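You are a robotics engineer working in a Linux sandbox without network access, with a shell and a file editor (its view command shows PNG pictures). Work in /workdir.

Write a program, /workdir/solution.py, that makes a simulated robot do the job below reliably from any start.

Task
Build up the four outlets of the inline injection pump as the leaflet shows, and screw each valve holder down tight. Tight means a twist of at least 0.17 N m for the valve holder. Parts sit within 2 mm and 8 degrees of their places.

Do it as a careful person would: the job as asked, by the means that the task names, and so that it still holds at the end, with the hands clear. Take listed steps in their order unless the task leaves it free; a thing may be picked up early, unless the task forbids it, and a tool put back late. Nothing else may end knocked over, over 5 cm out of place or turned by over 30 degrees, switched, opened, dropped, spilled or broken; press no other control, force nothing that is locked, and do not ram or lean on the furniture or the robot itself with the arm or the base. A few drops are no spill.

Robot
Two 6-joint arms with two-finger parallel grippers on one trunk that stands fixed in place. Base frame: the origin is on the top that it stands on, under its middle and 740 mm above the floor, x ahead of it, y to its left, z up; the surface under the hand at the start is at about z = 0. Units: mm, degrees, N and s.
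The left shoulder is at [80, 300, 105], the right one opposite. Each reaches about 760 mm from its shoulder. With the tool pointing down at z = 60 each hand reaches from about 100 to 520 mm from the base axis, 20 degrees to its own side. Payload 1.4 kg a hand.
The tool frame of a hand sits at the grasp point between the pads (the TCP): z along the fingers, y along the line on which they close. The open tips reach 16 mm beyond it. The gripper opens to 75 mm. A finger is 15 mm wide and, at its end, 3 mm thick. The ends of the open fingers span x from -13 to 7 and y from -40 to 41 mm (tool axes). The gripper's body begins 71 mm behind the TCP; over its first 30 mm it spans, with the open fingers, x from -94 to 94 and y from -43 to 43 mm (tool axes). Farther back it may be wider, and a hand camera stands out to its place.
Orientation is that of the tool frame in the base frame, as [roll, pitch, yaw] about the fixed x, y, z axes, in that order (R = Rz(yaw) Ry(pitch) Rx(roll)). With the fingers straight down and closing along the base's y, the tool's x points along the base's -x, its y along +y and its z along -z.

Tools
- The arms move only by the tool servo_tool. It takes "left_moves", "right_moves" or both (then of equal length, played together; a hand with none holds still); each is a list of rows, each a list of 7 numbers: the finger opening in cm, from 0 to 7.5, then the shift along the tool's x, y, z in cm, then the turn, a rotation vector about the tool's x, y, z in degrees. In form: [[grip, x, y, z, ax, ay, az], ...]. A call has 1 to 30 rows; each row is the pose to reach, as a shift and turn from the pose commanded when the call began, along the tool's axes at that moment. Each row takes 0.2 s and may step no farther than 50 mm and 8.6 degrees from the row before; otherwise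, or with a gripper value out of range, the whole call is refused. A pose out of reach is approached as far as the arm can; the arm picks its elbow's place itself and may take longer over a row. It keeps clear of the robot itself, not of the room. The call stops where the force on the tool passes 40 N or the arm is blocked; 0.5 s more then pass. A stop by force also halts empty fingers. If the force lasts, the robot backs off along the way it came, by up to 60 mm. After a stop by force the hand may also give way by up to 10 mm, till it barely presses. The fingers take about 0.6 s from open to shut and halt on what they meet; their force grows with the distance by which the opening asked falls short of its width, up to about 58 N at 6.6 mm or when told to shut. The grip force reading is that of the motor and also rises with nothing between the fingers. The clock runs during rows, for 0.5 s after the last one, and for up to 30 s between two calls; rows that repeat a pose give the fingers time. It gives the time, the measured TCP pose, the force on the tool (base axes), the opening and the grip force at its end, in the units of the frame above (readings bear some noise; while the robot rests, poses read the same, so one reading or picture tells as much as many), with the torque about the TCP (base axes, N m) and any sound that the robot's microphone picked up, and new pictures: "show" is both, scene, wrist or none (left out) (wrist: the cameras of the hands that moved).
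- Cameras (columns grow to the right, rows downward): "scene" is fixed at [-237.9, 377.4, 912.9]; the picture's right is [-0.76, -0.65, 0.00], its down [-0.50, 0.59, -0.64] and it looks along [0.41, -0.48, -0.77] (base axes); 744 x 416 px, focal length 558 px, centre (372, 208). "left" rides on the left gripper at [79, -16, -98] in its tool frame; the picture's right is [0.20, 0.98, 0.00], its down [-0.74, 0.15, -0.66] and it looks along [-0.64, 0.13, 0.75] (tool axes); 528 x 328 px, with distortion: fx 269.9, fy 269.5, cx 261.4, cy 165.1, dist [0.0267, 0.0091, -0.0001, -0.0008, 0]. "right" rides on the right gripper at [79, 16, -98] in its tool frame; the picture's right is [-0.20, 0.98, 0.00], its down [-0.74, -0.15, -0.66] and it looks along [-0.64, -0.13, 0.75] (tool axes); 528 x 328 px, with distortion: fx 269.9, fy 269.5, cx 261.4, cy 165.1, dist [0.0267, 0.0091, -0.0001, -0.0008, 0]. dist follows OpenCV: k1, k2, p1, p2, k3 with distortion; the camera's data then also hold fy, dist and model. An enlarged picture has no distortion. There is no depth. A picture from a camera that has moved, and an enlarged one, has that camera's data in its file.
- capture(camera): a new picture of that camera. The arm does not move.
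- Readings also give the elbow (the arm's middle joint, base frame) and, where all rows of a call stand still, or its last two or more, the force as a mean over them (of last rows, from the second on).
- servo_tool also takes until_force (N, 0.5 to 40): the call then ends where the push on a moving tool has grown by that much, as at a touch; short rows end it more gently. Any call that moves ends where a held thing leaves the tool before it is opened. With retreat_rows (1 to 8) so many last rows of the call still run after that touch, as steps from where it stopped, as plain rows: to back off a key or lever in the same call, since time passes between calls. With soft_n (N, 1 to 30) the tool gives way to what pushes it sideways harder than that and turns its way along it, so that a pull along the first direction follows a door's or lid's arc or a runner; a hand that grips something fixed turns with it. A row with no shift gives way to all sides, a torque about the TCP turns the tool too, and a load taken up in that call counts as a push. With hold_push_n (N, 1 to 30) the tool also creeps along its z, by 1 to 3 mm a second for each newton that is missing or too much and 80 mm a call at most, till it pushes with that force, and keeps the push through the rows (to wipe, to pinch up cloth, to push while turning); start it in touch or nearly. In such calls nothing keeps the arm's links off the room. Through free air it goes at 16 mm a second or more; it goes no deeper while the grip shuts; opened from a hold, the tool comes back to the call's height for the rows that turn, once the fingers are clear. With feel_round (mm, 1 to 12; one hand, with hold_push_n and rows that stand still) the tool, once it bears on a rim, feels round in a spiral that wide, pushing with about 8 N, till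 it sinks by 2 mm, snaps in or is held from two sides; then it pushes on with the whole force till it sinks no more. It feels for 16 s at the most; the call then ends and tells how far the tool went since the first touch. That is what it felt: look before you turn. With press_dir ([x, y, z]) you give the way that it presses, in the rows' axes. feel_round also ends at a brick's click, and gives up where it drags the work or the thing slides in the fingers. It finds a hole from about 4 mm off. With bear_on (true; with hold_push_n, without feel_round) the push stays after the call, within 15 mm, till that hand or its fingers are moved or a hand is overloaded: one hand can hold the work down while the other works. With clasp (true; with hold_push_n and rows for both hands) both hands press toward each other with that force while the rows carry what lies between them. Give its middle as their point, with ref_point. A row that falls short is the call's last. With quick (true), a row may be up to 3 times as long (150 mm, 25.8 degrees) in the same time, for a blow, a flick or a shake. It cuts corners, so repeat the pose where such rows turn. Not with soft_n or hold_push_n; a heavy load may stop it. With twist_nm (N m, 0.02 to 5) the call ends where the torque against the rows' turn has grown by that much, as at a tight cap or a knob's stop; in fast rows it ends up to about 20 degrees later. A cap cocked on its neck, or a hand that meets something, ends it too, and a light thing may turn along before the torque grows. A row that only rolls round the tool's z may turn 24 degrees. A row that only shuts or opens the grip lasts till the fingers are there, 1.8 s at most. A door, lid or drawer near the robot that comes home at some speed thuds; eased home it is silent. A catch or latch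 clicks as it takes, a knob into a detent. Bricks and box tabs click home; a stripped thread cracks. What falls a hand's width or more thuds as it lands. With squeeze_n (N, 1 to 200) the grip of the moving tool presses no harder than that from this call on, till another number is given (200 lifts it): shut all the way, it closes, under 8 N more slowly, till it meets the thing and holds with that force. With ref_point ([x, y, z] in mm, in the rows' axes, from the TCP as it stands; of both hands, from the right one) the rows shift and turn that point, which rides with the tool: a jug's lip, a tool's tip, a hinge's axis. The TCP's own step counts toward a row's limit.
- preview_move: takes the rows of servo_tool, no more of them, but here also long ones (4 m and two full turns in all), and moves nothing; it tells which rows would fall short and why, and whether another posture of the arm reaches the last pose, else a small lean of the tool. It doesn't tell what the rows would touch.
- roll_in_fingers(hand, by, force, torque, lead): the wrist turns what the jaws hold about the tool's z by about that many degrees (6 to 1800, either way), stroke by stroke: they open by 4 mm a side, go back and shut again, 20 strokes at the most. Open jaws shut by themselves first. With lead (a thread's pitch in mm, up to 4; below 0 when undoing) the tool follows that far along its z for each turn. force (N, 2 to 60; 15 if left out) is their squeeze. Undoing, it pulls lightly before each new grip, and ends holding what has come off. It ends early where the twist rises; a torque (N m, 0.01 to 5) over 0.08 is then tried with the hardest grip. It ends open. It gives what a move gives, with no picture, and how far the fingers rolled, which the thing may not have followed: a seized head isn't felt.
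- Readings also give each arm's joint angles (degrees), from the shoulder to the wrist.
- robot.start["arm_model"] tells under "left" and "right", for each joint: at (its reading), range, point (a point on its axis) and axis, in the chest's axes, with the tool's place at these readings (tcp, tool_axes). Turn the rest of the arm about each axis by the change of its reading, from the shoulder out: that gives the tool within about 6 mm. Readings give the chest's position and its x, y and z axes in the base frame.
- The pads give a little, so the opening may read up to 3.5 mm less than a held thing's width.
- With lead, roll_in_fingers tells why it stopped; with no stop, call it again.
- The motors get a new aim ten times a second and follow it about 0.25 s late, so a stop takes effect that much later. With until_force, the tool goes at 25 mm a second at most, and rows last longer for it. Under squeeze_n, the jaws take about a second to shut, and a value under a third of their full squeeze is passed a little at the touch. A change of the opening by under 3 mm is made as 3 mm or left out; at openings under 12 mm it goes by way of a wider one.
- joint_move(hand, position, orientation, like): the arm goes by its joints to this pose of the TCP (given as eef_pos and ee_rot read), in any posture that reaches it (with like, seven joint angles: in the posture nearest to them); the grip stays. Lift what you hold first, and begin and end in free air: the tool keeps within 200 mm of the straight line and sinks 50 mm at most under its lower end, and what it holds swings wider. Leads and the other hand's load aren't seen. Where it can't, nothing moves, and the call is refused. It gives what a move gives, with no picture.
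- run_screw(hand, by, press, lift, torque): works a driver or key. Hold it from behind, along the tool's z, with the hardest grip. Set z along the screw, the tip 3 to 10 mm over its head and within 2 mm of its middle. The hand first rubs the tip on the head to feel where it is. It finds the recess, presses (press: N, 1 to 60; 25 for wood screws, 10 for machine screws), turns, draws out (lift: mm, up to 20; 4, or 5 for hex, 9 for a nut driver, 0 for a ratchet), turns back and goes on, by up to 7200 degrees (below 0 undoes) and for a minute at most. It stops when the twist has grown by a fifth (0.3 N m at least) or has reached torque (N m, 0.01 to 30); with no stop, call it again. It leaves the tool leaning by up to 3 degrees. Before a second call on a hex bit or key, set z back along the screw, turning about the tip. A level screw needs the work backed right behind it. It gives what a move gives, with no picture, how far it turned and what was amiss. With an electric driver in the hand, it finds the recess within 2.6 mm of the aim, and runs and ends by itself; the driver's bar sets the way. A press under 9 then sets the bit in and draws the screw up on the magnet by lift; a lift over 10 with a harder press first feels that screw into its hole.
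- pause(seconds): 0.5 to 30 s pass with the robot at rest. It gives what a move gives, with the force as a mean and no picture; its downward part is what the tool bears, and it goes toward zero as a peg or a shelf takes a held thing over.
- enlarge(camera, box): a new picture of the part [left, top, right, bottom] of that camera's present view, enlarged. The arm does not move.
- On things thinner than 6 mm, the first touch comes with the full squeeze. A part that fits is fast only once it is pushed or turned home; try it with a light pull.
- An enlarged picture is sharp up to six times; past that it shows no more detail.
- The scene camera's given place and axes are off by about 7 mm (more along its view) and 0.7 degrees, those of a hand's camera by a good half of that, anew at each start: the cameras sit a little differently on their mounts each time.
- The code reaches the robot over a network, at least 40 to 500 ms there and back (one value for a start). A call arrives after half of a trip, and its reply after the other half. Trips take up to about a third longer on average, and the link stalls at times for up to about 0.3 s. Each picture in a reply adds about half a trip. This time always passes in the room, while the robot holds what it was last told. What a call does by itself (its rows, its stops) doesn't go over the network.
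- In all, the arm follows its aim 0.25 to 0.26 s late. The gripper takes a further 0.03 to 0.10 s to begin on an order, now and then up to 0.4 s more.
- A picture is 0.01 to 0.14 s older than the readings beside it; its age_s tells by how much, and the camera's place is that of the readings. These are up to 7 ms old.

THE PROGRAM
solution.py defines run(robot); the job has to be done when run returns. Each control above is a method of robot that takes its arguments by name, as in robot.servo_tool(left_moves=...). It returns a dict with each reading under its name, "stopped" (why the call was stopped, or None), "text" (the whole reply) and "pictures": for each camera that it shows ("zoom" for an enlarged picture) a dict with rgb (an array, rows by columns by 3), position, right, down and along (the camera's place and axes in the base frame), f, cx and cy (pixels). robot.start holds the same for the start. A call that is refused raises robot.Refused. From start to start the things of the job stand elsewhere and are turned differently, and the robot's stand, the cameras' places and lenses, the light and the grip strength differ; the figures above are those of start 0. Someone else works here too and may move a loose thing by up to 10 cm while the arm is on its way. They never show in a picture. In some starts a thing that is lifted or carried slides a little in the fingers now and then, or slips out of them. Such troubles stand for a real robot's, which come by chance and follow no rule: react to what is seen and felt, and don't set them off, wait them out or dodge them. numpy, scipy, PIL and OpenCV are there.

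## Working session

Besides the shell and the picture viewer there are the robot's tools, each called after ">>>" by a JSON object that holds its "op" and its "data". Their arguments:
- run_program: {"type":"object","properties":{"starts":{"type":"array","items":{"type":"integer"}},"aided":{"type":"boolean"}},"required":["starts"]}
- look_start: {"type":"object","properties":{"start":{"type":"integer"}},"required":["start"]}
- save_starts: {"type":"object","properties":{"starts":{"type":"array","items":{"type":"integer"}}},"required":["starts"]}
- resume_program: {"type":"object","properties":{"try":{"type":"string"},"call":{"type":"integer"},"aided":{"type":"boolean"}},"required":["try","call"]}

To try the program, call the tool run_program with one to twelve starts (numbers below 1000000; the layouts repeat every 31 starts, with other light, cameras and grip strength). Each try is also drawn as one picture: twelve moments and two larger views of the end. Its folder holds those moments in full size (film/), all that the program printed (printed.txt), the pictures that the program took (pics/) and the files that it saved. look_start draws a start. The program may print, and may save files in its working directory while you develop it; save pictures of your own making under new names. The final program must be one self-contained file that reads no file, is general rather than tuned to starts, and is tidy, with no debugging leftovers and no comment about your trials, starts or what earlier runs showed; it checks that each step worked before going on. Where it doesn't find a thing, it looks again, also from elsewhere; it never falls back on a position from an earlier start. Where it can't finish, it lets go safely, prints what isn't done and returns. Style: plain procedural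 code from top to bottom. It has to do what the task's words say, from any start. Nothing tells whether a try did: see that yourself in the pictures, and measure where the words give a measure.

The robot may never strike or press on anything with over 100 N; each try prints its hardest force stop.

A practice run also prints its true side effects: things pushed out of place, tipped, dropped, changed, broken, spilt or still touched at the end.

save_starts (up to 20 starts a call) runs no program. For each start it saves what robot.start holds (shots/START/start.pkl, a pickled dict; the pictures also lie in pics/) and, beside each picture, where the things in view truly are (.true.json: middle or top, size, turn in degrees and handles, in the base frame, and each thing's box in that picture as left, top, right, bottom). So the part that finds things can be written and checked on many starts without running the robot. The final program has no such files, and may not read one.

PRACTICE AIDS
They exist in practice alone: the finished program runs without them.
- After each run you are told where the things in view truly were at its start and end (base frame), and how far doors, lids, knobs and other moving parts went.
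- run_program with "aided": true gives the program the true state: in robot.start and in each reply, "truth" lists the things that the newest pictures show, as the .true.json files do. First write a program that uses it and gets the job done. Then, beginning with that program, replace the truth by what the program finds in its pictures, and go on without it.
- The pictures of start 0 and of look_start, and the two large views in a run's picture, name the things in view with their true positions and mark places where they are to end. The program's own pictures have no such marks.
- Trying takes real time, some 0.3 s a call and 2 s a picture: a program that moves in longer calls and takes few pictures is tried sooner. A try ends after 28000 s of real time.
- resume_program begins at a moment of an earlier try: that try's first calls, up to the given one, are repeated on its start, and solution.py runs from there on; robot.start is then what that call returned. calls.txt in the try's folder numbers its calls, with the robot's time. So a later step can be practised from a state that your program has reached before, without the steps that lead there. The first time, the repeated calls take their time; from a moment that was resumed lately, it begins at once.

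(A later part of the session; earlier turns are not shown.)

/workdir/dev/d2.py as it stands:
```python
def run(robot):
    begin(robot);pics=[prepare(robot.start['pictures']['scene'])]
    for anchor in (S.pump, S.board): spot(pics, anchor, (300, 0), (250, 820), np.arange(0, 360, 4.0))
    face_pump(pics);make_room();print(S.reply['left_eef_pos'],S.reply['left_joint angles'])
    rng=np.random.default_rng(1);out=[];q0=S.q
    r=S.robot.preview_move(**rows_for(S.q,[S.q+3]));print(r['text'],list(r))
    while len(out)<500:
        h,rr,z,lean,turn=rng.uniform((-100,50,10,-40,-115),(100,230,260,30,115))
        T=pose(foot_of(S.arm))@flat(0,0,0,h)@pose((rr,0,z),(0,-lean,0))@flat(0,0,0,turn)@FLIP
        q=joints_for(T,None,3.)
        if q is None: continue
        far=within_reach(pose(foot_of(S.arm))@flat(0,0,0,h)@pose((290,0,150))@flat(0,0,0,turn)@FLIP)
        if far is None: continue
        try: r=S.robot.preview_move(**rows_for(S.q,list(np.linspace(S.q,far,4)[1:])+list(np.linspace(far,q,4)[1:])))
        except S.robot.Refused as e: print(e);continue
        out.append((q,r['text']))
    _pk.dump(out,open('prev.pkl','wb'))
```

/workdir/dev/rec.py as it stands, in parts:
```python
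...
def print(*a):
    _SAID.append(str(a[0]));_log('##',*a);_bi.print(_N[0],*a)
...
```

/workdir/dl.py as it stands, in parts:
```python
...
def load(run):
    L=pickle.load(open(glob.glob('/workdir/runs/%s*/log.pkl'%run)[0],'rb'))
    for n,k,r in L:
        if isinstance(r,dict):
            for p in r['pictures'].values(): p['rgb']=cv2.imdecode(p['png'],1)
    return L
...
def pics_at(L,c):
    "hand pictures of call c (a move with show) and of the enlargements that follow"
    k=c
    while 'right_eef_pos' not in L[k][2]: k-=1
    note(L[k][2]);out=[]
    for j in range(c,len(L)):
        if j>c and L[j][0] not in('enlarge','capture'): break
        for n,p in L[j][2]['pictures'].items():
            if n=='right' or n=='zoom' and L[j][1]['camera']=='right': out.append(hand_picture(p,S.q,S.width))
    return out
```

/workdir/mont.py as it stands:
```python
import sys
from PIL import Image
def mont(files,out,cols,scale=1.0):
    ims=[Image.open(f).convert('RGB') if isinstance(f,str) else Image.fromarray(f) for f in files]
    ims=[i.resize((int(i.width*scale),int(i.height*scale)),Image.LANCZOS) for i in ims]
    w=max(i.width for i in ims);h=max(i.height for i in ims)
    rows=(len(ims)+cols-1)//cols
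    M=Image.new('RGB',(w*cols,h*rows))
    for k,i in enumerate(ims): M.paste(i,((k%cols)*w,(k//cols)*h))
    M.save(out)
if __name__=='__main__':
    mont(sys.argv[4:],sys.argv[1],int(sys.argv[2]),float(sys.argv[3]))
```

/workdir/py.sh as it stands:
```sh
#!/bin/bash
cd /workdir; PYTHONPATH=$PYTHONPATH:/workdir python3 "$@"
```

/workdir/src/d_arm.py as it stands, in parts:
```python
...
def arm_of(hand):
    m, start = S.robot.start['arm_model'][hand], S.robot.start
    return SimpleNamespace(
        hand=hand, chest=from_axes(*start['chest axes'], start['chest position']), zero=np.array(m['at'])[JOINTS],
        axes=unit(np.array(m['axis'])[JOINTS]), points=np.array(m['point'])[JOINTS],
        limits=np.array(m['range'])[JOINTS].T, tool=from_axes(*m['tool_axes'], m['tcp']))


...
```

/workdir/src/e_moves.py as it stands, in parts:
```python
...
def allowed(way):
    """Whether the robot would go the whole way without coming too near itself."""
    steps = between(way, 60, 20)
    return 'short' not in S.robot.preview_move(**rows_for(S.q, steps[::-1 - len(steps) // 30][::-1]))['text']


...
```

```bash
cd /workdir && grep -v "locate\| ck$" runs/022_start0/detail.txt | cut -c1-170 | tail -50; echo; grep -v "locate\| ck$" runs/022_start6/detail.txt | cut -c1-150 | head -230
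```

```text
  43   examine [ 120. -225.   26.]
  50     identify valve holder (123.0 -223.8 0.8 lean 0 head 0) 0.73 cpu 2.5
  50 examined [ 120. -225.   26.] ('valve holder', '(123.0 -223.8 0.8 lean 0 head 0)', None)
  50   examine [  90. -115.   26.]
  56     identify valve holder (87.3 -116.5 0.5 lean 0 head 26) 0.64 cpu 2.4
  56 examined [  90. -115.   26.] ('valve holder', '(87.3 -116.5 0.5 lean 0 head 26)', None)
  56   examine [ 235. -350.   26.]
  63     identify valve holder (234.0 -349.1 -0.2 lean 0 head 25) 0.17 cpu 3.6
  63 examined [ 235. -350.   26.] None
  63   examine [  75. -170.   26.]
  69     identify valve holder (75.4 -162.9 -0.1 lean 0 head 41) 0.44 cpu 2.4
  69 examined [  75. -170.   26.] ('valve holder', '(75.4 -162.9 -0.1 lean 0 head 41)', None)
  69   examine [ 235. -325.   73.]
  90     identify valve holder (236.6 -348.1 -0.0 lean 0 head 36) 0.0 cpu 4.6
  90 examined [ 235. -325.   73.] None
  90   examine [ 255. -355.    8.]
  96     identify valve holder (234.0 -348.5 -0.2 lean 0 head 20) 0.49 cpu 2.0
  96 examined [ 255. -355.    8.] ('valve holder', '(234.0 -348.5 -0.2 lean 0 head 20)', None)
  96   searched 13 cpu 34.9 missing []
  96 survey [-0.3 -0.3  0.1  2.9 -1.7  1.9 -0.   0.1  0.1  0.5  1.2  0.  -0.8 -0.1  0.3 -0.  -0.4  0.1 -1.1 -0.2 -0.4] (210.6 -187.3 125.7 lean 0 head -90) (161.7 70.8 0.
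  96 PLAN pump barrel bore 3 (75.7 127.6 12.0 lean 0 head -74) ('tilt', 8, 'yaw', 110, 22) cpu 1.8
  97 ## Trouble: there is no free way.
  97 RECOVER [ 206. -371.   67.]
 123   looked again 11 of 13
 123   searched 11 cpu 0.0 missing []
 123 PLAN pump barrel bore 3 (75.7 127.6 12.0 lean 0 head -74) ('tilt', 8, 'yaw', 70, 22) cpu 1.8
 126     watch [ 0.   0.1  0.   0.2 -0.2  0. ] 0.92 288 err [ -2.6  -1.5 -17.5   0.2  -0.1   0.3]
 129     watch [-0.   0.   0.   0.1 -0.  -0.3] 0.9 288 err [-0.3  1.7 -0.6 -0.5  0.2  0.2]
 131     watch [-0.   0.   0.   0.  -0.1  0.4] 0.89 288 err [ 0.6 -1.2  1.4  0.3 -0.  -0.1]
 133     watch [-0.   0.   0.   0.1  0.  -0.4] 0.91 288 err [-1.   1.5 -1.  -0.4  0.1 -0. ]
 135     watch [-0.  -0.   0.  -0.1  0.   0.4] 0.89 288 err [-0.4 -1.3  1.4  0.3 -0.1 -0.1]
 137     watch [0.  0.4 0.  0.1 0.  0.3] 0.85 186 err [-0.7 -0.  -0.2  0.1 -0.   0.4]
 138   taken [-0.8  0.1 -0.3  0.1  0.1  0.7] 21.0
 139 ## Trouble: there is no free way.
 139 RECOVER [ 77. 128.  86.]
 141 ## Trouble: there is no free way.
 141 RECOVER [ 77. 128. 101.]
 142 ## Trouble: the arm has been stopped on its way.
 142 RECOVER [ 77. 128. 107.]
 143 ## Trouble: the arm has been stopped on its way.
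 143 RECOVER [ 77. 128. 107.]
 144 ## Trouble: the arm has been stopped on its way.
 144 RECOVER [ 77. 128. 107.]
 144 ## dev limit
 144 ## clock 327.1 pics 67 real s 425 cpu 87

  49   examine [ 110. -600.   26.]
  56     identify valve holder (112.8 -595.7 -0.6 lean 1 head 17) 0.53 cpu 2.5
  56 examined [ 110. -600.   26.] ('valve holder', '(112.8 -595.7 -0.6 lean 1 head 17)', None)
  56   examine [ 140. -545.   26.]
  62     identify valve holder (143.1 -542.4 -0.0 lean 0 head 3) 0.7 cpu 2.4
  62 examined [ 140. -545.   26.] ('valve holder', '(143.1 -542.4 -0.0 lean 0 head 3)', None)
  62   examine [ 125. -480.   26.]
  68     identify valve holder (122.2 -480.0 -0.5 lean 0 head 37) 0.46 cpu 2.1
  68 examined [ 125. -480.   26.] ('valve holder', '(122.2 -480.0 -0.5 lean 0 head 37)', None)
  68   examine [ 175. -500.   26.]
  74     identify valve holder (171.1 -499.4 1.0 lean 0 head 19) 0.52 cpu 2.2
  74 examined [ 175. -500.   26.] ('valve holder', '(171.1 -499.4 1.0 lean 0 head 19)', None)
  74   searched 15 cpu 17.6 missing []
  74 survey [ 3.2 -0.4  0.4  2.1  1.  -0.1 -0.   0.1  0.   0.6  0.   0.  -0.8  0.  -0.   0.  -0.7 -0.   0.3  0.3 -0.4] (276.0 -531.8 125.6 lean 0 head
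  74 PLAN pump barrel bore 3 (250.0 -193.6 11.8 lean 0 head -95) ('tilt', 12, 'yaw', 120, 22) cpu 3.2
  78     watch [ 0.   0.1  0.   0.4 -0.2  0. ] 0.91 288 err [ -4.   -1.1 -18.2   0.1   0.3  -0.3]
  81     watch [ 0.   0.   0.   0.2 -0.2 -1.7] 0.9 288 err [ 0.8  0.7  0.6 -0.1 -0.1  0. ]
  83     watch [-0.   0.   0.   0.1 -0.1 -0.5] 0.91 288 err [-0.9  0.1  0.2 -0.1 -0.1 -0.1]
  85     watch [-0.   0.   0.   0.1 -0.  -0.9] 0.91 288 err [-0.6  0.1 -0.1  0.3 -0.   0.1]
  87     watch [ 0.1 -0.4  0.   0.1  0.1  0.5] 0.87 194 err [-0.7  0.  -0.1  0.1  0.  -0.8]
  88   taken [-0.7  0.3 -0.2  0.4  0.  -0.3] 21.0
  94     foot [-0.3 -0.8  0.9] held [-0.2 -0.1  0.1 -0.5  0.4  0. ] 0.79 [0.7, -1.1, 0.1] 21.0
  96     foot [-0.6 -1.  -4. ] held [-0.2 -0.1  0.2 -0.3  0.5  0. ] 0.76 [1.1, -1.6, 0.9] 21.0
  98     foot [  0.3   1.1 -19.9] held [-0.4 -0.   0.3 -0.3  0.7 -0. ] 0.76 [0.7, -1.0, -0.1] 21.0
 100     foot [  1.6   1.2 -18.1] held [-0.3 -0.1  0.2 -0.3  0.6 -0. ] 0.77 [-0.2, 3.4, -2.6] 21.0
 102     foot [ -0.2   0.3 -26.8] held [-0.5 -0.1  0.4 -0.3  0.6 -0. ] 0.79 [0.6, -0.4, -0.6] 21.0
 108     sits [-0.1 -0.2 -1.1  0.5 -0.2  0. ] 0.92 166
 108   SITS pump barrel 3 clock 251.9
 108 PLAN pump barrel bore 2 (293.0 -195.2 11.9 lean 0 head -95) ('tilt', 8, 'yaw', 120, 22) cpu 2.2
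 112     watch [ 0.1  0.1  0.   0.4 -0.3  0. ] 0.9 288 err [ -1.7  -0.7 -18.5   0.2   0.3  -0.2]
 115     watch [ 0.   0.   0.   0.1 -0.  -5.7] 0.88 286 err [-0.4  0.2  1.6 -0.4 -0.1  0.4]
 117     watch [-0.   0.   0.   0.1  0.1 -5.4] 0.88 286 err [-0.4 -0.5  0.1  0.1 -0.1 -0.2]
 119     watch [ 0.1 -0.3  0.   0.3  0.   0.3] 0.86 186 err [-0.4 -0.5  0.1 -0.5 -0.1 -5.5]
 120   taken [-0.5  0.3  0.1  0.5  0.1 -5.3] 21.3
 126     foot [ 1.  -1.4  3.8] held [-0.1  0.   0.1  0.2  0.4  0. ] 0.8 [-0.5, -0.6, -2.3] 21.3
 128     foot [-0.6  1.3  2.5] held [-0.1  0.   0.1  0.   0.4  0. ] 0.81 [-0.6, 0.5, -1.4] 21.3
 130     foot [ 0.   0.  -4.2] held [-0.1  0.   0.1  0.2  0.3 -0. ] 0.81 [1.1, -1.2, -0.2] 21.3
 132     foot [  0.6   0.6 -19. ] held [-0.4  0.   0.4  0.2  0.6 -0. ] 0.78 [-0.2, 0.8, -2.0] 21.3
 134     foot [ -0.6  -0.4 -21.1] held [-0.4  0.   0.4  0.2  0.5 -0. ] 0.76 [1.3, -0.4, 0.0] 21.3
 136     foot [  0.    0.1 -25.6] held [-0.4  0.   0.4  0.1  0.5 -0. ] 0.77 [0.3, -0.7, 0.0] 21.3
 142     sits [-0.1 -0.2 -0.8  0.5 -0.2  0. ] 0.92 156
 142   SITS pump barrel 2 clock 308.7
 142 PLAN pump barrel bore 1 (337.7 -198.5 11.9 lean 0 head -95) ('tilt', 8, 'yaw', 110, 22) cpu 2.2
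 146     watch [ 0.1  0.1  0.   0.3 -0.4  0. ] 0.9 288 err [ -4.7  -0.9 -20.    0.   -0.1   0.2]
 149     watch [ 0.   0.   0.   0.1 -0.  -6.1] 0.89 290 err [-0.6  0.3  1.1  0.  -0.6  0. ]
 151     watch [ 0.   0.1  0.   0.2  0.  -5.6] 0.88 288 err [-0.5  0.3  0.3 -0.1  0.1 -0.2]
 153     watch [ 0.1 -0.3  0.   0.  -0.2 -0.8] 0.85 186 err [-0.5  0.1  0.4 -0.9  0.  -5.8]
 154   taken [-0.4  0.   0.3 -0.1 -0.2 -6.7] 21.0
 159     foot [0.  0.  2.7] held [-0.1 -0.1  0.1 -0.9  0.4  0. ] 0.74 [-0.3, -0.5, 0.0] 21.0
 161     foot [-0.9 -1.  -4.7] held [-0.2 -0.1  0.2 -0.8  0.4 -0.1] 0.75 [1.0, -0.4, -0.2] 21.0
 163     foot [  1.3   1.7 -19. ] held [-0.3 -0.1  0.2 -0.8  0.4 -0. ] 0.72 [0.2, -0.8, -0.6] 21.0
 165     foot [  0.3  -0.  -20.9] held [-0.4 -0.1  0.3 -0.7  0.5 -0. ] 0.75 [-1.1, 1.1, -0.4] 21.0
 167     foot [ -0.6  -0.  -24.9] held [-0.4 -0.1  0.3 -0.7  0.5 -0. ] 0.77 [1.1, -0.4, -0.8] 21.0
 173     sits [-0.   0.1 -1.2  0.4 -0.  -0. ] 0.92 152
 173   SITS pump barrel 1 clock 359.6
 173 PLAN pump barrel bore 0 (382.0 -201.2 12.0 lean 0 head -94) ('tilt', 8, 'yaw', 90, 22) cpu 1.5
 177     watch [ 0.1  0.   0.   0.1 -0.3  0. ] 0.91 288 err [ -4.9  -1.6 -20.6   0.2  -0.2   0.2]
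 180     watch [ 0.   0.   0.   0.1 -0.1 -4.3] 0.89 288 err [-1.8  0.8 -0.6 -0.  -0.3  0.1]
 182     watch [-0. -0.  0.  0. -0. -5.] 0.88 286 err [ 0.2  0.4  1.4 -0.1  0.2 -0.5]
 184     watch [-0.1 -0.   0.  -0.   0.1 -4.9] 0.88 286 err [-0.3 -0.3  0.  -0.2  0.   0.4]
 186     watch [ 0.2  0.3  0.  -0.  -0.2  0. ] 0.86 188 err [-0.3 -0.4  0.  -0.7 -0.2 -4.6]
 187   taken [-0.3 -0.1 -0.  -0.1  0.  -4.6] 21.0
 190     HOLD CHANGED [-1.  -0.1 -3.3 -0.2  1.2 -0.3] [-0.9  0.  -0.6 -0.2 -1.4 -0. ] 0.39
 192     foot [-0.4 -0.4  2.8] held [-0.  0.  0.  0.  0. -0.] 0.78 [-1.1, 0.9, -1.8] 21.0
 194     foot [-0.5 -0.5 -3.6] held [-0.1 -0.   0.1  0.1  0.1 -0.1] 0.79 [0.6, -1.4, -0.5] 21.0
 196     foot [  0.5   0.6 -21.4] held [-0.4  0.   0.4  0.1  0.3 -0. ] 0.75 [0.7, -0.2, 0.5] 21.0
 198     foot [  0.8   0.4 -18.7] held [-0.3  0.   0.3  0.2  0.2 -0. ] 0.76 [-1.5, -0.6, -1.4] 21.0
 200     foot [  0.2   0.  -26.6] held [-0.4  0.   0.4  0.2  0.3 -0. ] 0.74 [-0.4, -0.3, -0.7] 21.0
 206     sits [-0.2  0.  -1.4  0.5 -0.   0. ] 0.9 154
 206   SITS pump barrel 0 clock 410.7
 206 PLAN delivery valve bore 3 (242.9 -246.4 12.0 lean 0 head -94) ('tilt', 0, 'yaw', 90, 14) cpu 0.6
 210     watch [ 0.   0.  -0.   0.  -0.1 -0. ] 0.78 442 err [  0.5  -1.2 -51.    0.1   0.   -0. ]
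 213     watch [ 0.  -0.  -0.  -0.1  0.  -0.1] 0.74 366 err [-1.6  0.6  1.5  0.1 -0.2 -0.1]
 215     watch [ 0.   0.  -0.   0.1 -0.1  0.1] 0.72 352 err [ 0.6  0.3  0.3 -0.3 -0.   0.1]
 217     watch [ 0.  -0.2 -0.   0.3 -0.1  0.4] 0.64 236 err [ 0.6  0.2  0.1 -0.4  0.   0.2]
 218   taken [ 0.7 -0.1  0.1 -0.1 -0.1  0.5] 12.6
 224     foot [-0.6 -0.2  2.2] held [-0.5  0.1  0.8  0.1 -0.4  0. ] 0.57 [0.2, -0.5, -0.3] 12.6
 226     foot [ 0.2 -0.4 -2.3] held [-0.6  0.1  0.9  0.1 -0.1  0. ] 0.54 [-0.1, -0.7, 0.4] 12.6
 235     sits [ 0.3  0.5 -1.2 -0.  -0.   0. ] 0.86 290
 235   SITS delivery valve 3 clock 453.5
 235 PLAN delivery valve bore 2 (287.3 -248.8 12.1 lean 0 head -94) ('tilt', 0, 'yaw', 110, 14) cpu 0.6
 238     watch [-0.   0.  -0.   0.1 -0.1  0. ] 0.8 440 err [ -0.1  -0.1 -49.8   0.1   0.   -0.1]
 241     watch [-0.   0.   0.   0.1  0.2  0.1] 0.75 374 err [-0.6 -0.9  1.4 -0.2  0.2  0.3]
 243     watch [-0.   0.   0.  -0.1  0.1  0.1] 0.74 366 err [ 0.1  0.  -0.   0.  -0.1  0.3]
 245     watch [-0.   0.1  0.  -0.  -0.  -0. ] 0.67 248 err [ 0.1  0.  -0.   0.  -0.2  0.4]
 246   taken [ 0.   0.  -0.  -0.   0.2  0.3] 12.6
 251     foot [0.2 0.9 2.7] held [ 0.  -0.1  0.  -0.1 -0.5 -0. ] 0.51 [1.1, -0.6, -0.1] 12.6
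 253     foot [ 0.1 -0.2  1.7] held [-0.4  0.   0.7 -0.1 -0.8 -0. ] 0.55 [-1.2, 0.6, -1.6] 12.6
 255     foot [-0.2 -0.4 -3.8] held [-0.5  0.1  0.8  0.1 -0.5  0. ] 0.45 [0.6, -1.2, 0.3] 12.6
 262     sits [-0.3 -0.4 -1.5  0.1  0.   0. ] 0.92 342
 262   SITS delivery valve 2 clock 495.4
 262 PLAN delivery valve bore 1 (332.0 -251.7 12.2 lean 0 head -94) ('tilt', 0, 'yaw', 100, 14) cpu 0.6
 266     watch [ 0.   0.  -0.   0.  -0.1 -0. ] 0.8 444 err [  1.    0.7 -50.5  -0.1  -0.   -0.3]
 269     watch [-0.   0.   0.  -0.   0.1  0. ] 0.75 376 err [-0.9 -0.3  0.4  0.1  0.   0. ]
 271     watch [-0.   0.   0.   0.   0.1  0. ] 0.74 372 err [-0.  -0.5  0.5 -0.1  0.1  0.2]
 273     watch [ 0.  -0.2  0.  -0.2 -0.1  0.1] 0.67 244 err [ 0.1 -0.3  0.5  0.  -0.1  0.3]
 274   taken [ 0.1 -0.   0.5 -0.1 -0.   0.3] 12.6
 279     foot [ 0.2 -0.3  1.7] held [-0.3  0.   0.4 -0.1 -0.6 -0. ] 0.56 [-0.6, 0.7, -0.9] 12.6
 281     foot [-0.  -0.4 -4.1] held [-0.2  0.   0.2  0.1 -0.6 -0. ] 0.45 [1.8, -1.1, 0.4] 12.6
 287     sits [ 0.2  0.2 -1.4  0.2 -0.   0. ] 0.92 348
 287   SITS delivery valve 1 clock 537.7
 287 PLAN delivery valve bore 0 (377.0 -254.9 12.2 lean 0 head -94) ('tilt', 0, 'yaw', 170, 14) cpu 0.4
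 288 ## Trouble: there is no free way.
 288 RECOVER [ 266. -554.  181.]
 325   looked again 15 of 15
 325   searched 15 cpu 0.0 missing []
 325 PLAN delivery valve bore 0 (377.0 -254.9 12.2 lean 0 head -94) ('tilt', 0, 'yaw', 20, 14) cpu 0.4
 328     watch [ 0.  -0.  -0.  -0.  -0.1  0. ] 0.78 444 err [  0.6   0.6 -51.1  -0.2   0.3   0. ]
 331     watch [ 0.  -0.  -0.   0.1  0.1 -0.3] 0.78 354 err [ 0.5  0.8  1.  -0.2 -0.4 -0.2]
 333     watch [ 0. -0. -0. -0.  0.  0.] 0.77 372 err [-0.1 -0.8  1.   0.1 -0.2 -0. ]
 335     watch [ 0.  -0.  -0.   0.1  0.   0.1] 0.77 358 err [ 0.3  0.7 -0.8 -0.2  0.1  0. ]
 337     watch [-0.3 -0.1  0.   0.1 -0.1 -0.1] 0.73 252 err [ 0.5  0.5 -0.9 -0.3  0.   0.1]
 338   taken [ 0.5 -0.1 -0.9 -0.2 -0.   0.1] 12.6
 343     foot [ 0.3 -0.1  2.2] held [-0.6  0.2  1.  -0.2 -0.5  0. ] 0.54 [-0.1, 0.9, -1.5] 12.6
 345     foot [ 0.2 -0.  -3.1] held [-0.5  0.2  0.9 -0.  -0.1 -0. ] 0.49 [0.6, -0.2, 0.5] 12.6
 351     sits [-0.3 -0.2 -1.7  0.1  0.   0. ] 0.93 354
 351   SITS delivery valve 0 clock 678.1
 351 PLAN copper washer bore 3 (239.1 -297.0 20.2 lean 0 head -94) ('tilt', 0, 'yaw', 160, 22) cpu 0.3
 352 ## Trouble: there is no free way.
 352 RECOVER [ 269. -506.  181.]
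 389   looked again 15 of 15
 389   examine [ 143. -542.   23.]
 396     identify valve holder (145.2 -533.7 -0.0 lean 0 head 7) 0.05 cpu 2.3
 396 ## examined [ 143. -542.   23.] None
 396   examine [ 335. -250.   20.]
 403     identify valve holder (354.6 -213.3 24.3 lean 90 head -90) 0.01 cpu 2.0
 403 ## examined [ 335. -250.   20.] None
 403   examine [ 380. -255.   20.]
 412     identify valve holder (390.3 -214.4 24.5 lean 90 head -93) 0.02 cpu 3.3
 412 ## examined [ 380. -255.   20.] None
 412   searched 15 cpu 10.5 missing ['valve holder']
 425   examine [ 140. -545.    8.]
 431     identify valve holder (147.0 -539.7 -1.2 lean 0 head 4) 0.54 cpu 2.2
 431 ## examined [ 140. -545.    8.] ('valve holder', '(147.0 -539.7 -1.2 lean 0 head 4)', None)
 431   searched 3 cpu 3.5 missing []
 431 PLAN copper washer bore 3 (239.1 -297.0 20.2 lean 0 head -94) ('tilt', 0, 'yaw', -160, 22) cpu 0.5
 435     watch [-0.   0.  -0.  -0.1  0.  -0. ] 0.89 218 err [ -0.3   0.3 -51.8  -0.    0.2  -0.2]
 438     watch [-0.   0.1 -0.  -0.2 -0.   0.2] 0.9 218 err [-0.3 -1.4  1.5 -0.2 -0.3 -0.1]
 440     watch [-0.   0.  -0.  -0.1 -0.   0.2] 0.9 216 err [ 0.2  0.3 -0.1  0.1  0.1  0. ]
 442     watch [ 0.3  0.1 -0.  -0.1  0.  -0.1] 0.88 154 err [ 0.2  0.3 -0.   0.1 -0.   0.3]
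 443   taken [ 0.3 -0.1 -0.   0.2  0.1  0.1] 21.0
 448     foot [ 0.1  0.1 11.7] held [ 0.4 -0.  -0.7  0.3 -0.5 -0. ] 0.91 [-0.2, -0.3, -0.6] 21.0
 450     foot [-0.7 -0.6  5.7] held [ 0.3 -0.1 -0.6  0.2 -1.   0. ] 0.92 [1.5, -2.2, 0.3] 21.0
 452     foot [0.4 0.5 7. ] held [ 0.3 -0.  -0.7  0.3 -0.8 -0. ] 0.93 [0.6, 0.5, -0.5] 21.0
 454     foot [-0.3 -0.1  3.1] held [ 0.2 -0.  -0.4  0.3 -0.7  0. ] 0.92 [-0.3, -0.4, 0.4] 21.0
 462     sits [-0.3  0.3 -0.2  0.4  0.3 -0. ] 0.89 86
 462   SITS copper washer 3 clock 911.6
 462 PLAN copper washer bore 2 (284.0 -299.8 20.2 lean 0 head -94) ('tilt', 0, 'yaw', 160, 22) cpu 0.3
 465     watch [-0.   0.  -0.  -0.   0.1 -0. ] 0.9 218 err [ -0.    0.1 -50.8  -0.    0.1  -0.2]
 468     watch [ 0.   0.  -0.  -0.1  0.   0.2] 0.9 216 err [ 0.7  0.2  0.7 -0.1 -0.2  0.1]
 470     watch [-0.   0.  -0.  -0.1  0.   0.2] 0.89 216 err [-0.1 -0.3  0.2 -0.1 -0.1  0. ]
 472     watch [ 0.1  0.1 -0.  -0.   0.  -0. ] 0.87 154 err [-0.2 -0.4  0.1 -0.1 -0.2  0.2]
 473   taken [-0.1 -0.   0.1 -0.   0.2  0.2] 21.0
 478     foot [ 0.4  0.3 12.7] held [ 0.4 -0.2 -0.9  0.1  0.  -0. ] 0.92 [-0.2, -0.1, -1.3] 21.0
 480     foot [-0.5 -0.5  5.5] held [ 0.3 -0.1 -0.7  0.1 -0.4  0. ] 0.93 [0.2, -1.1, 0.1] 21.0
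 482     foot [-0.1  0.2  4.9] held [ 0.3 -0.1 -0.7  0.  -0.5  0. ] 0.92 [0.4, -0.6, -0.1] 21.0
 484     foot [-0.3 -0.   1.8] held [ 0.2 -0.1 -0.5  0.1 -0.3  0. ] 0.93 [2.1, -0.5, 0.5] 21.0
 490     sits [-0.2  0.4 -1.3  0.   0.  -0. ] 0.78 18
 490   SITS copper washer 2 clock 954.7
 490 PLAN copper washer bore 1 (328.8 -303.1 20.2 lean 0 head -94) ('tilt', 0, 'yaw', 160, 22) cpu 0.4
 491 ## Trouble: there is no free way.
 491 RECOVER [ 262. -603.  182.]
 528   looked again 15 of 15
 528   examine [ 113. -595.   23.]
 535     identify valve holder (119.8 -593.8 -1.0 lean 1 head 17) 0.52 cpu 2.3
 535 ## examined [ 113. -595.   23.] ('valve holder', '(119.8 -593.8 -1.0 lean 1 head 17)', None)
 535   searched 15 cpu 0.0 missing []
 535 PLAN copper washer bore 1 (328.8 -303.1 20.2 lean 0 head -94) ('tilt', 0, 'yaw', -160, 22) cpu 0.4
 536 ## Trouble: there is no free way.
 536 RECOVER [ 116. -625.   58.]
 574   looked again 15 of 15
 574   searched 15 cpu 0.0 missing []
 574 PLAN copper washer bore 1 (328.8 -303.1 20.2 lean 0 head -94) ('tilt', 0, 'yaw', 180, 22) cpu 0.6
 577     watch [-0.   0.  -0.  -0.1  0.1 -0. ] 0.91 218 err [ -0.8  -0.2 -50.7  -0.1  -0.1   0. ]
 580     watch [ 0.   0.  -0.  -0.1  0.   0.4] 0.9 216 err [ 0.2  0.1  1.  -0.1  0.3 -0.2]
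 582     watch [ 0.   0.  -0.  -0.   0.   0.3] 0.89 216 err [ 0.9 -1.1 -0.7  0.3 -0.1  0. ]
 584     watch [ 0.   0.  -0.  -0.1  0.   0.1] 0.9 218 err [-0.6  1.   1.  -0.2 -0.1  0.1]
 586     watch [-0.   0.  -0.  -0.  -0.   0.3] 0.89 216 err [-0.9 -0.6 -0.6  0.1 -0.1 -0.2]
 588     watch [ 0.  -0.  -0.   0.   0.  -0.1] 0.89 150 err [-0.9 -0.6 -0.6  0.1 -0.1  0.1]
 589   taken [-0.9 -0.1 -0.6  0.1  0.1  0. ] 19.9
 591    [stopped: stopped in row 20 (right hand): the held thing left the tool; the commanded pose is now the measured one]
 591 ## Trouble: a copper washer has slipped out of the fingers.
 591 RECOVER [ 284. -491.  170.]
 629   looked again 15 of 15
 629   examine [ 390. -195.   46.]
 638     identify copper washer (383.2 -200.1 43.7 lean 0 head 0) 0.11 cpu 1.3
 638 ## examined [ 390. -195.   46.] None
 638   examine [ 420. -410.    2.]
 652     identify copper washer (422.8 -403.9 0.2 lean 0 head -0) 0.87 cpu 0.6
 652 ## examined [ 420. -410.    2.] ('copper washer', '(422.8 -403.9 0.2 lean 0 head -0)', None)
 652   searched 15 cpu 8.3 missing []
 652 PLAN copper washer bore 1 (373.7 -306.2 20.2 lean 0 head -94) ('tilt', 0, 'yaw', 20, 22) cpu 0.5
 655     watch [ 0.  0. -0. -0. -0.  0.] 0.9 218 err [ -0.4   1.1 -50.9  -0.1  -0.1   0.1]
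 658     watch [ 0.  -0.  -0.   0.2  0.   0. ] 0.89 216 err [ 0.5  0.9  0.7 -0.2  0.1 -0.1]
 660     watch [ 0.  -0.  -0.   0.1  0.1 -0.9] 0.9 216 err [ 0.5 -0.4  0.2  0.   0.  -0.1]
 662     watch [-0.1 -0.1  0.  -0.1  0.   0.1] 0.87 156 err [ 0.7  0.1 -0.1 -0.  -0.4 -1.1]
 663   taken [ 0.6 -0.2 -0.1 -0.1  0.2 -1. ] 21.0
 668     foot [ 0.8  0.2 12.9] held [ 0.3 -0.  -0.7  0.2 -0.1 -0. ] 0.91 [-0.5, 1.9, -0.8] 21.0
 670     foot [-0.6 -1.2  4.8] held [ 0.4 -0.1 -0.7 -0.  -0.8  0. ] 0.92 [0.8, -1.0, 0.0] 21.0
 672     foot [0.4 1.4 6.6] held [ 0.3 -0.  -0.7  0.2 -0.3 -0. ] 0.93 [0.0, -0.3, 0.5] 21.0
 674     foot [ 0.1 -0.2  5.7] held [ 0.3 -0.  -0.7  0.1 -0.6  0. ] 0.92 [-1.1, 0.3, -0.1] 21.0
 676     foot [-0.4 -0.7  1.8] held [ 0.2 -0.  -0.5  0.1 -1.2  0. ] 0.91 [1.1, -1.1, 0.9] 21.0
 682     sits [ 0.1  0.  -2.6 -0.2 -0.3  0. ] 0.89 48
 682   NOT SITTING copper washer 1 clock 1382.1
 682 ## tap
 692     sits [ 0.2 -0.1 -2.9 -0.2 -0.3  0. ] 0.88 42
 692   NOT SITTING copper washer 1 clock 1403.8
 692 ## tap
 702     sits [ 0.1 -0.4 -4.2 -0.1 -0.3  0. ] 0.88 48
 702   NOT SITTING copper washer 1 clock 1425.2
 702   examine [ 279. -501.  126.]
 719     identify copper washer (279.0 -500.1 116.8 lean 0 head -86) 0.67 cpu 1.5
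 719 ## examined [ 279. -501.  126.] ('copper washer', '(278.6 -500.7 117.1 lean 0 head -86)', 1)
 719 PLAN copper washer bore 0 (422.8 -403.9 0.2 lean 0 head -0) ('tilt', 4, 'yaw', -80, 22) cpu 3.0
 722     watch [ 0.4  0.5 -0.7 -0.1  0.   0. ] 0.97 220 err [ -2.4  -1.2 -69.4  -0.1  -0.3  -0.3]
 725     watch [-0.  -0.3  0.2 -0.2 -0.   0.1] 0.93 214 err [-0.3  1.3 -0.3 -0.3 -0.1  0.2]
 727     watch [-0.1 -0.1  0.  -0.2 -0.   0.1] 0.93 214 err [ 0.   1.5 -0.2  0.1 -0.1  0.2]
 729     watch [-0.1 -0.2  0.1 -0.2 -0.   0.1] 0.93 214 err [ 0.   1.3 -0.3 -0.3 -0.1  0.1]
 731     watch [-0.2 -0.1 -0.1 -0.2  0.   0. ] 0.93 214 err [ 0.1  1.2 -0.2 -0.3 -0.1  0.1]
 733     watch [-0.8  0.4  0.6 -0.1 -0.  -0.1] 0.92 152 err [ 0.4 -2.  -0.4  0.4  0.1 -0.1]
 734   taken [-0.  -0.1  0.3  0.3 -0.2 -0.2] 19.9
 734 ## Trouble: there is no free way.
 734 RECOVER [ 420. -404.   11.]
 734 ## dev limit
 734 ## clock 1465.5 pics 409 real s 1661 cpu 160
```

View /workdir/runs/022_start0/film.png

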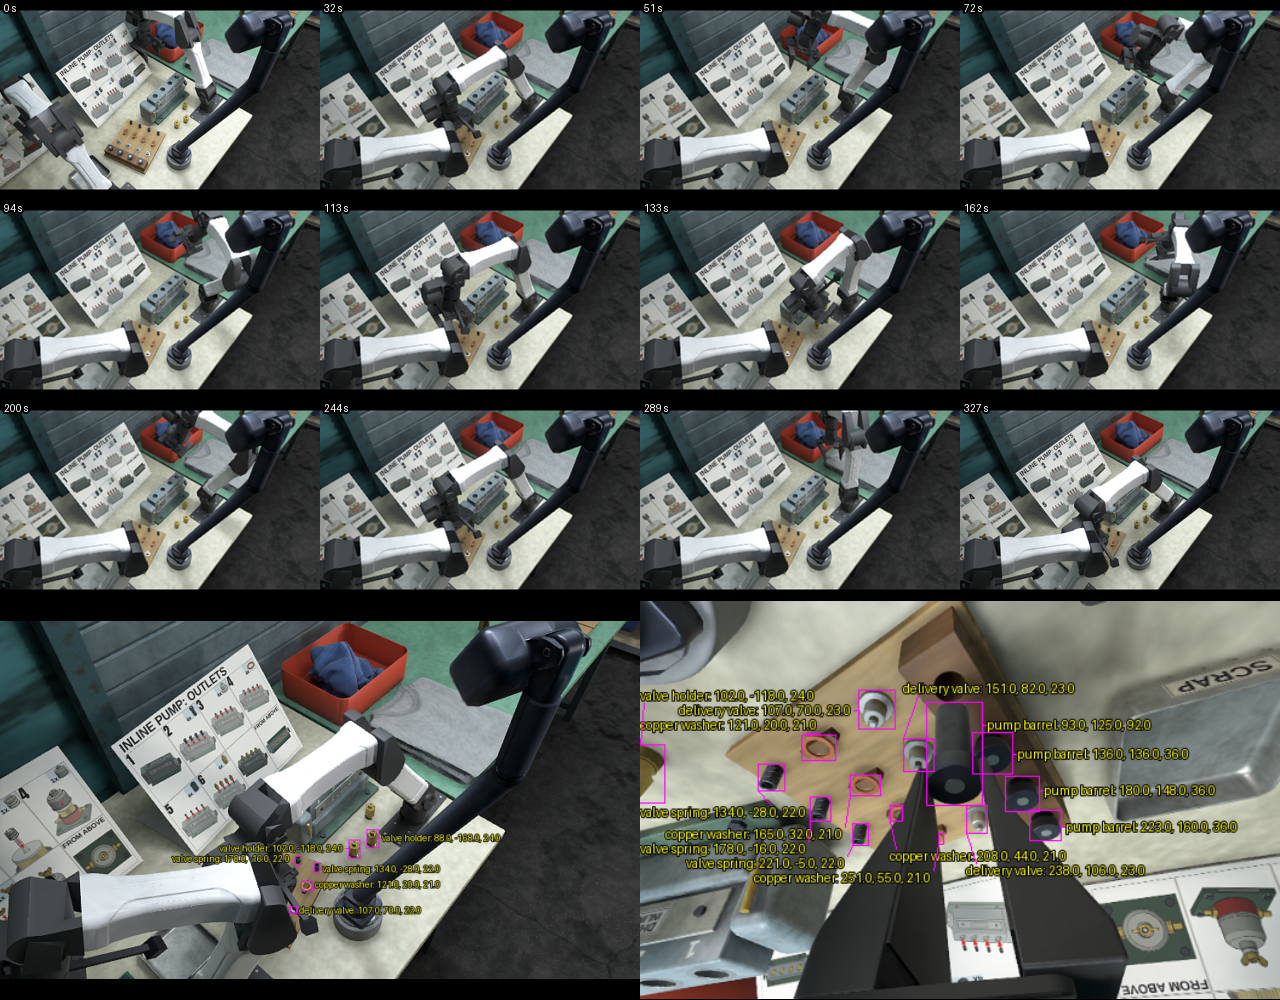

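```bash
cd /workdir && cat > /tmp/a.py <<'EOF'
from dl import *
for run in ('022_start0','022_start6'):
    L=load(run)
    for i in range(4,9):
        r=L[i][2]
        if 'left_eef_pos' in r: print(i,L[i][0],list(L[i][1]),r['left_eef_pos'],r['left_joint angles'],r['right_eef_pos'])
    n=0
    for i,(nm,k,r) in enumerate(L):
        if nm=='preview_move' and 'short' in r['text']:
            n+=1
            if n<14: print(i,len(list(k.values())[0]),r['text'][:330].replace('\n',' | '))
    print(n,sum(nm=='preview_move' for nm,k,r in L))
print(L[0][2]['arm_model']['left']['axis'][0],L[0][2]['arm_model']['right']['axis'][0])
EOF
./py.sh /tmp/a.py
```

```text
5 servo_tool ['left_moves'] [148.2, 448.2, 239.6] [-60.1, -26.6, 0.0, 97.8, 84.7, 89.3, 0.3] [400.1, -297.8, 130.3]
6 servo_tool ['right_moves'] [148.1, 448.2, 239.6] [-60.1, -26.6, 0.0, 97.8, 84.7, 89.3, 0.3] [297.8, -297.4, 180.2]
8 servo_tool ['right_moves', 'show'] [148.1, 448.2, 239.4] [-60.1, -26.6, 0.0, 97.8, 84.7, 89.3, 0.3] [125.3, 69.7, 133.7]
15 13 right hand would fall short: row 11 (row 11: joint 4 at its end (1 is at the shoulder); short by 8.0 mm and 265.0 degrees; another posture of the arm reaches the last pose)
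16 13 right hand would fall short: row 11, 12, 13 (row 11: joint 4 at its end (1 is at the shoulder); short by 8.0 mm and 242.0 degrees; another posture of the arm reaches the last pose)
22 13 right hand would fall short: row 11, 12, 13 (row 11: joint 6 at its end (1 is at the shoulder); short by 8.0 mm and 124.0 degrees; another posture of the arm reaches the last pose)
23 13 right hand would fall short: row 11, 12, 13 (row 11: joint 6 at its end (1 is at the shoulder); short by 10.0 mm and 137.0 degrees; another posture of the arm reaches the last pose)
28 12 right hand would fall short: row 11 (row 11: joint 6 at its end (1 is at the shoulder); short by 18.0 mm and 242.0 degrees; another posture of the arm reaches the last pose)
34 14 right hand would fall short: row 11, 12, 13, 14 (row 11: joint 6 at its end (1 is at the shoulder); short by 13.0 mm and 155.0 degrees; another posture of the arm reaches the last pose)
35 15 right hand would fall short: row 11, 12, 13, 14, 15 (row 11: joint 6 at its end (1 is at the shoulder); short by 13.0 mm and 168.0 degrees; another posture of the arm reaches the last pose)
40 18 right hand would fall short: row 17, 18 (row 17: the arm would meet the other arm; short by 47.0 mm and 2.0 degrees; no clear posture reaches the last pose from here; it does with the tool turned by [-8.0, 12.0, 4.0] degrees about the base axes)
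70 14 right hand would fall short: row 11 (row 11: joint 4 at its end (1 is at the shoulder); short by 28.0 mm and 285.0 degrees; another posture of the arm reaches the last pose)
71 15 right hand would fall short: row 12, 13, 14, 15 (row 12: joint 4 at its end (1 is at the shoulder); short by 23.0 mm and 237.0 degrees; another posture of the arm reaches the last pose)
72 14 right hand would fall short: row 11, 12, 13, 14 (row 11: joint 4 at its end (1 is at the shoulder); short by 31.0 mm and 282.0 degrees; another posture of the arm reaches the last pose)
73 15 right hand would fall short: row 12, 13, 14, 15 (row 12: joint 4 at its end (1 is at the shoulder); short by 24.0 mm and 231.0 degrees; another posture of the arm reaches the last pose)
74 15 right hand would fall short: row 12, 13, 14, 15 (row 12: joint 4 at its end (1 is at the shoulder); short by 23.0 mm and 236.0 degrees; another posture of the arm reaches the last pose)
26 63
5 servo_tool ['right_moves'] [399.6, 296.9, 120.9] [0.3, 24.7, 0.0, 75.3, 79.6, 89.7, 0.4] [297.6, -296.8, 181.0]
7 servo_tool ['right_moves', 'show'] [399.7, 297.0, 120.9] [0.3, 24.7, 0.0, 75.3, 79.6, 89.7, 0.4] [339.0, -211.6, 177.1]
8 13 right hand would fall short: row 11, 12, 13 (row 11: joint 6 at its end (1 is at the shoulder); short by 5.0 mm and 128.0 degrees; another posture of the arm reaches the last pose)
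18 13 right hand would fall short: row 11, 12, 13 (row 11: joint 6 at its end (1 is at the shoulder); short by 5.0 mm and 128.0 degrees; another posture of the arm reaches the last pose)
37 13 right hand would fall short: row 11, 12, 13 (row 11: joint 6 at its end (1 is at the shoulder); short by 3.0 mm and 136.0 degrees; another posture of the arm reaches the last pose)
38 13 right hand would fall short: row 11, 12, 13 (row 11: joint 6 at its end (1 is at the shoulder); short by 3.0 mm and 142.0 degrees; another posture of the arm reaches the last pose)
39 13 right hand would fall short: row 11, 12, 13 (row 11: joint 6 at its end (1 is at the shoulder); short by 2.0 mm and 146.0 degrees; another posture of the arm reaches the last pose)
40 13 right hand would fall short: row 11, 12, 13 (row 11: joint 6 at its end (1 is at the shoulder); short by 4.0 mm and 144.0 degrees; another posture of the arm reaches the last pose)
41 13 right hand would fall short: row 11, 12, 13 (row 11: joint 6 at its end (1 is at the shoulder); short by 2.0 mm and 142.0 degrees; another posture of the arm reaches the last pose)
42 13 right hand would fall short: row 11, 12, 13 (row 11: joint 6 at its end (1 is at the shoulder); short by 3.0 mm and 125.0 degrees; another posture of the arm reaches the last pose)
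230 13 right hand would fall short: row 11, 12, 13 (row 11: joint 4 at its end (1 is at the shoulder); short by 13.0 mm and 208.0 degrees; another posture of the arm reaches the last pose)
231 13 right hand would fall short: row 11, 12, 13 (row 11: joint 4 at its end (1 is at the shoulder); short by 15.0 mm and 245.0 degrees; another posture of the arm reaches the last pose)
232 13 right hand would fall short: row 11, 12, 13 (row 11: joint 6 at its end (1 is at the shoulder); short by 6.0 mm and 149.0 degrees; another posture of the arm reaches the last pose)
288 15 right hand would fall short: row 11 (row 11: joint 6 at its end (1 is at the shoulder); short by 18.0 mm and 199.0 degrees; another posture of the arm reaches the last pose)
352 14 right hand would fall short: row 11 (row 11: joint 6 at its end (1 is at the shoulder); short by 8.0 mm and 193.0 degrees; another posture of the arm reaches the last pose)
44 201
[0.0, 0.0, -1.0] [0.0, 0.0, 1.0]
```

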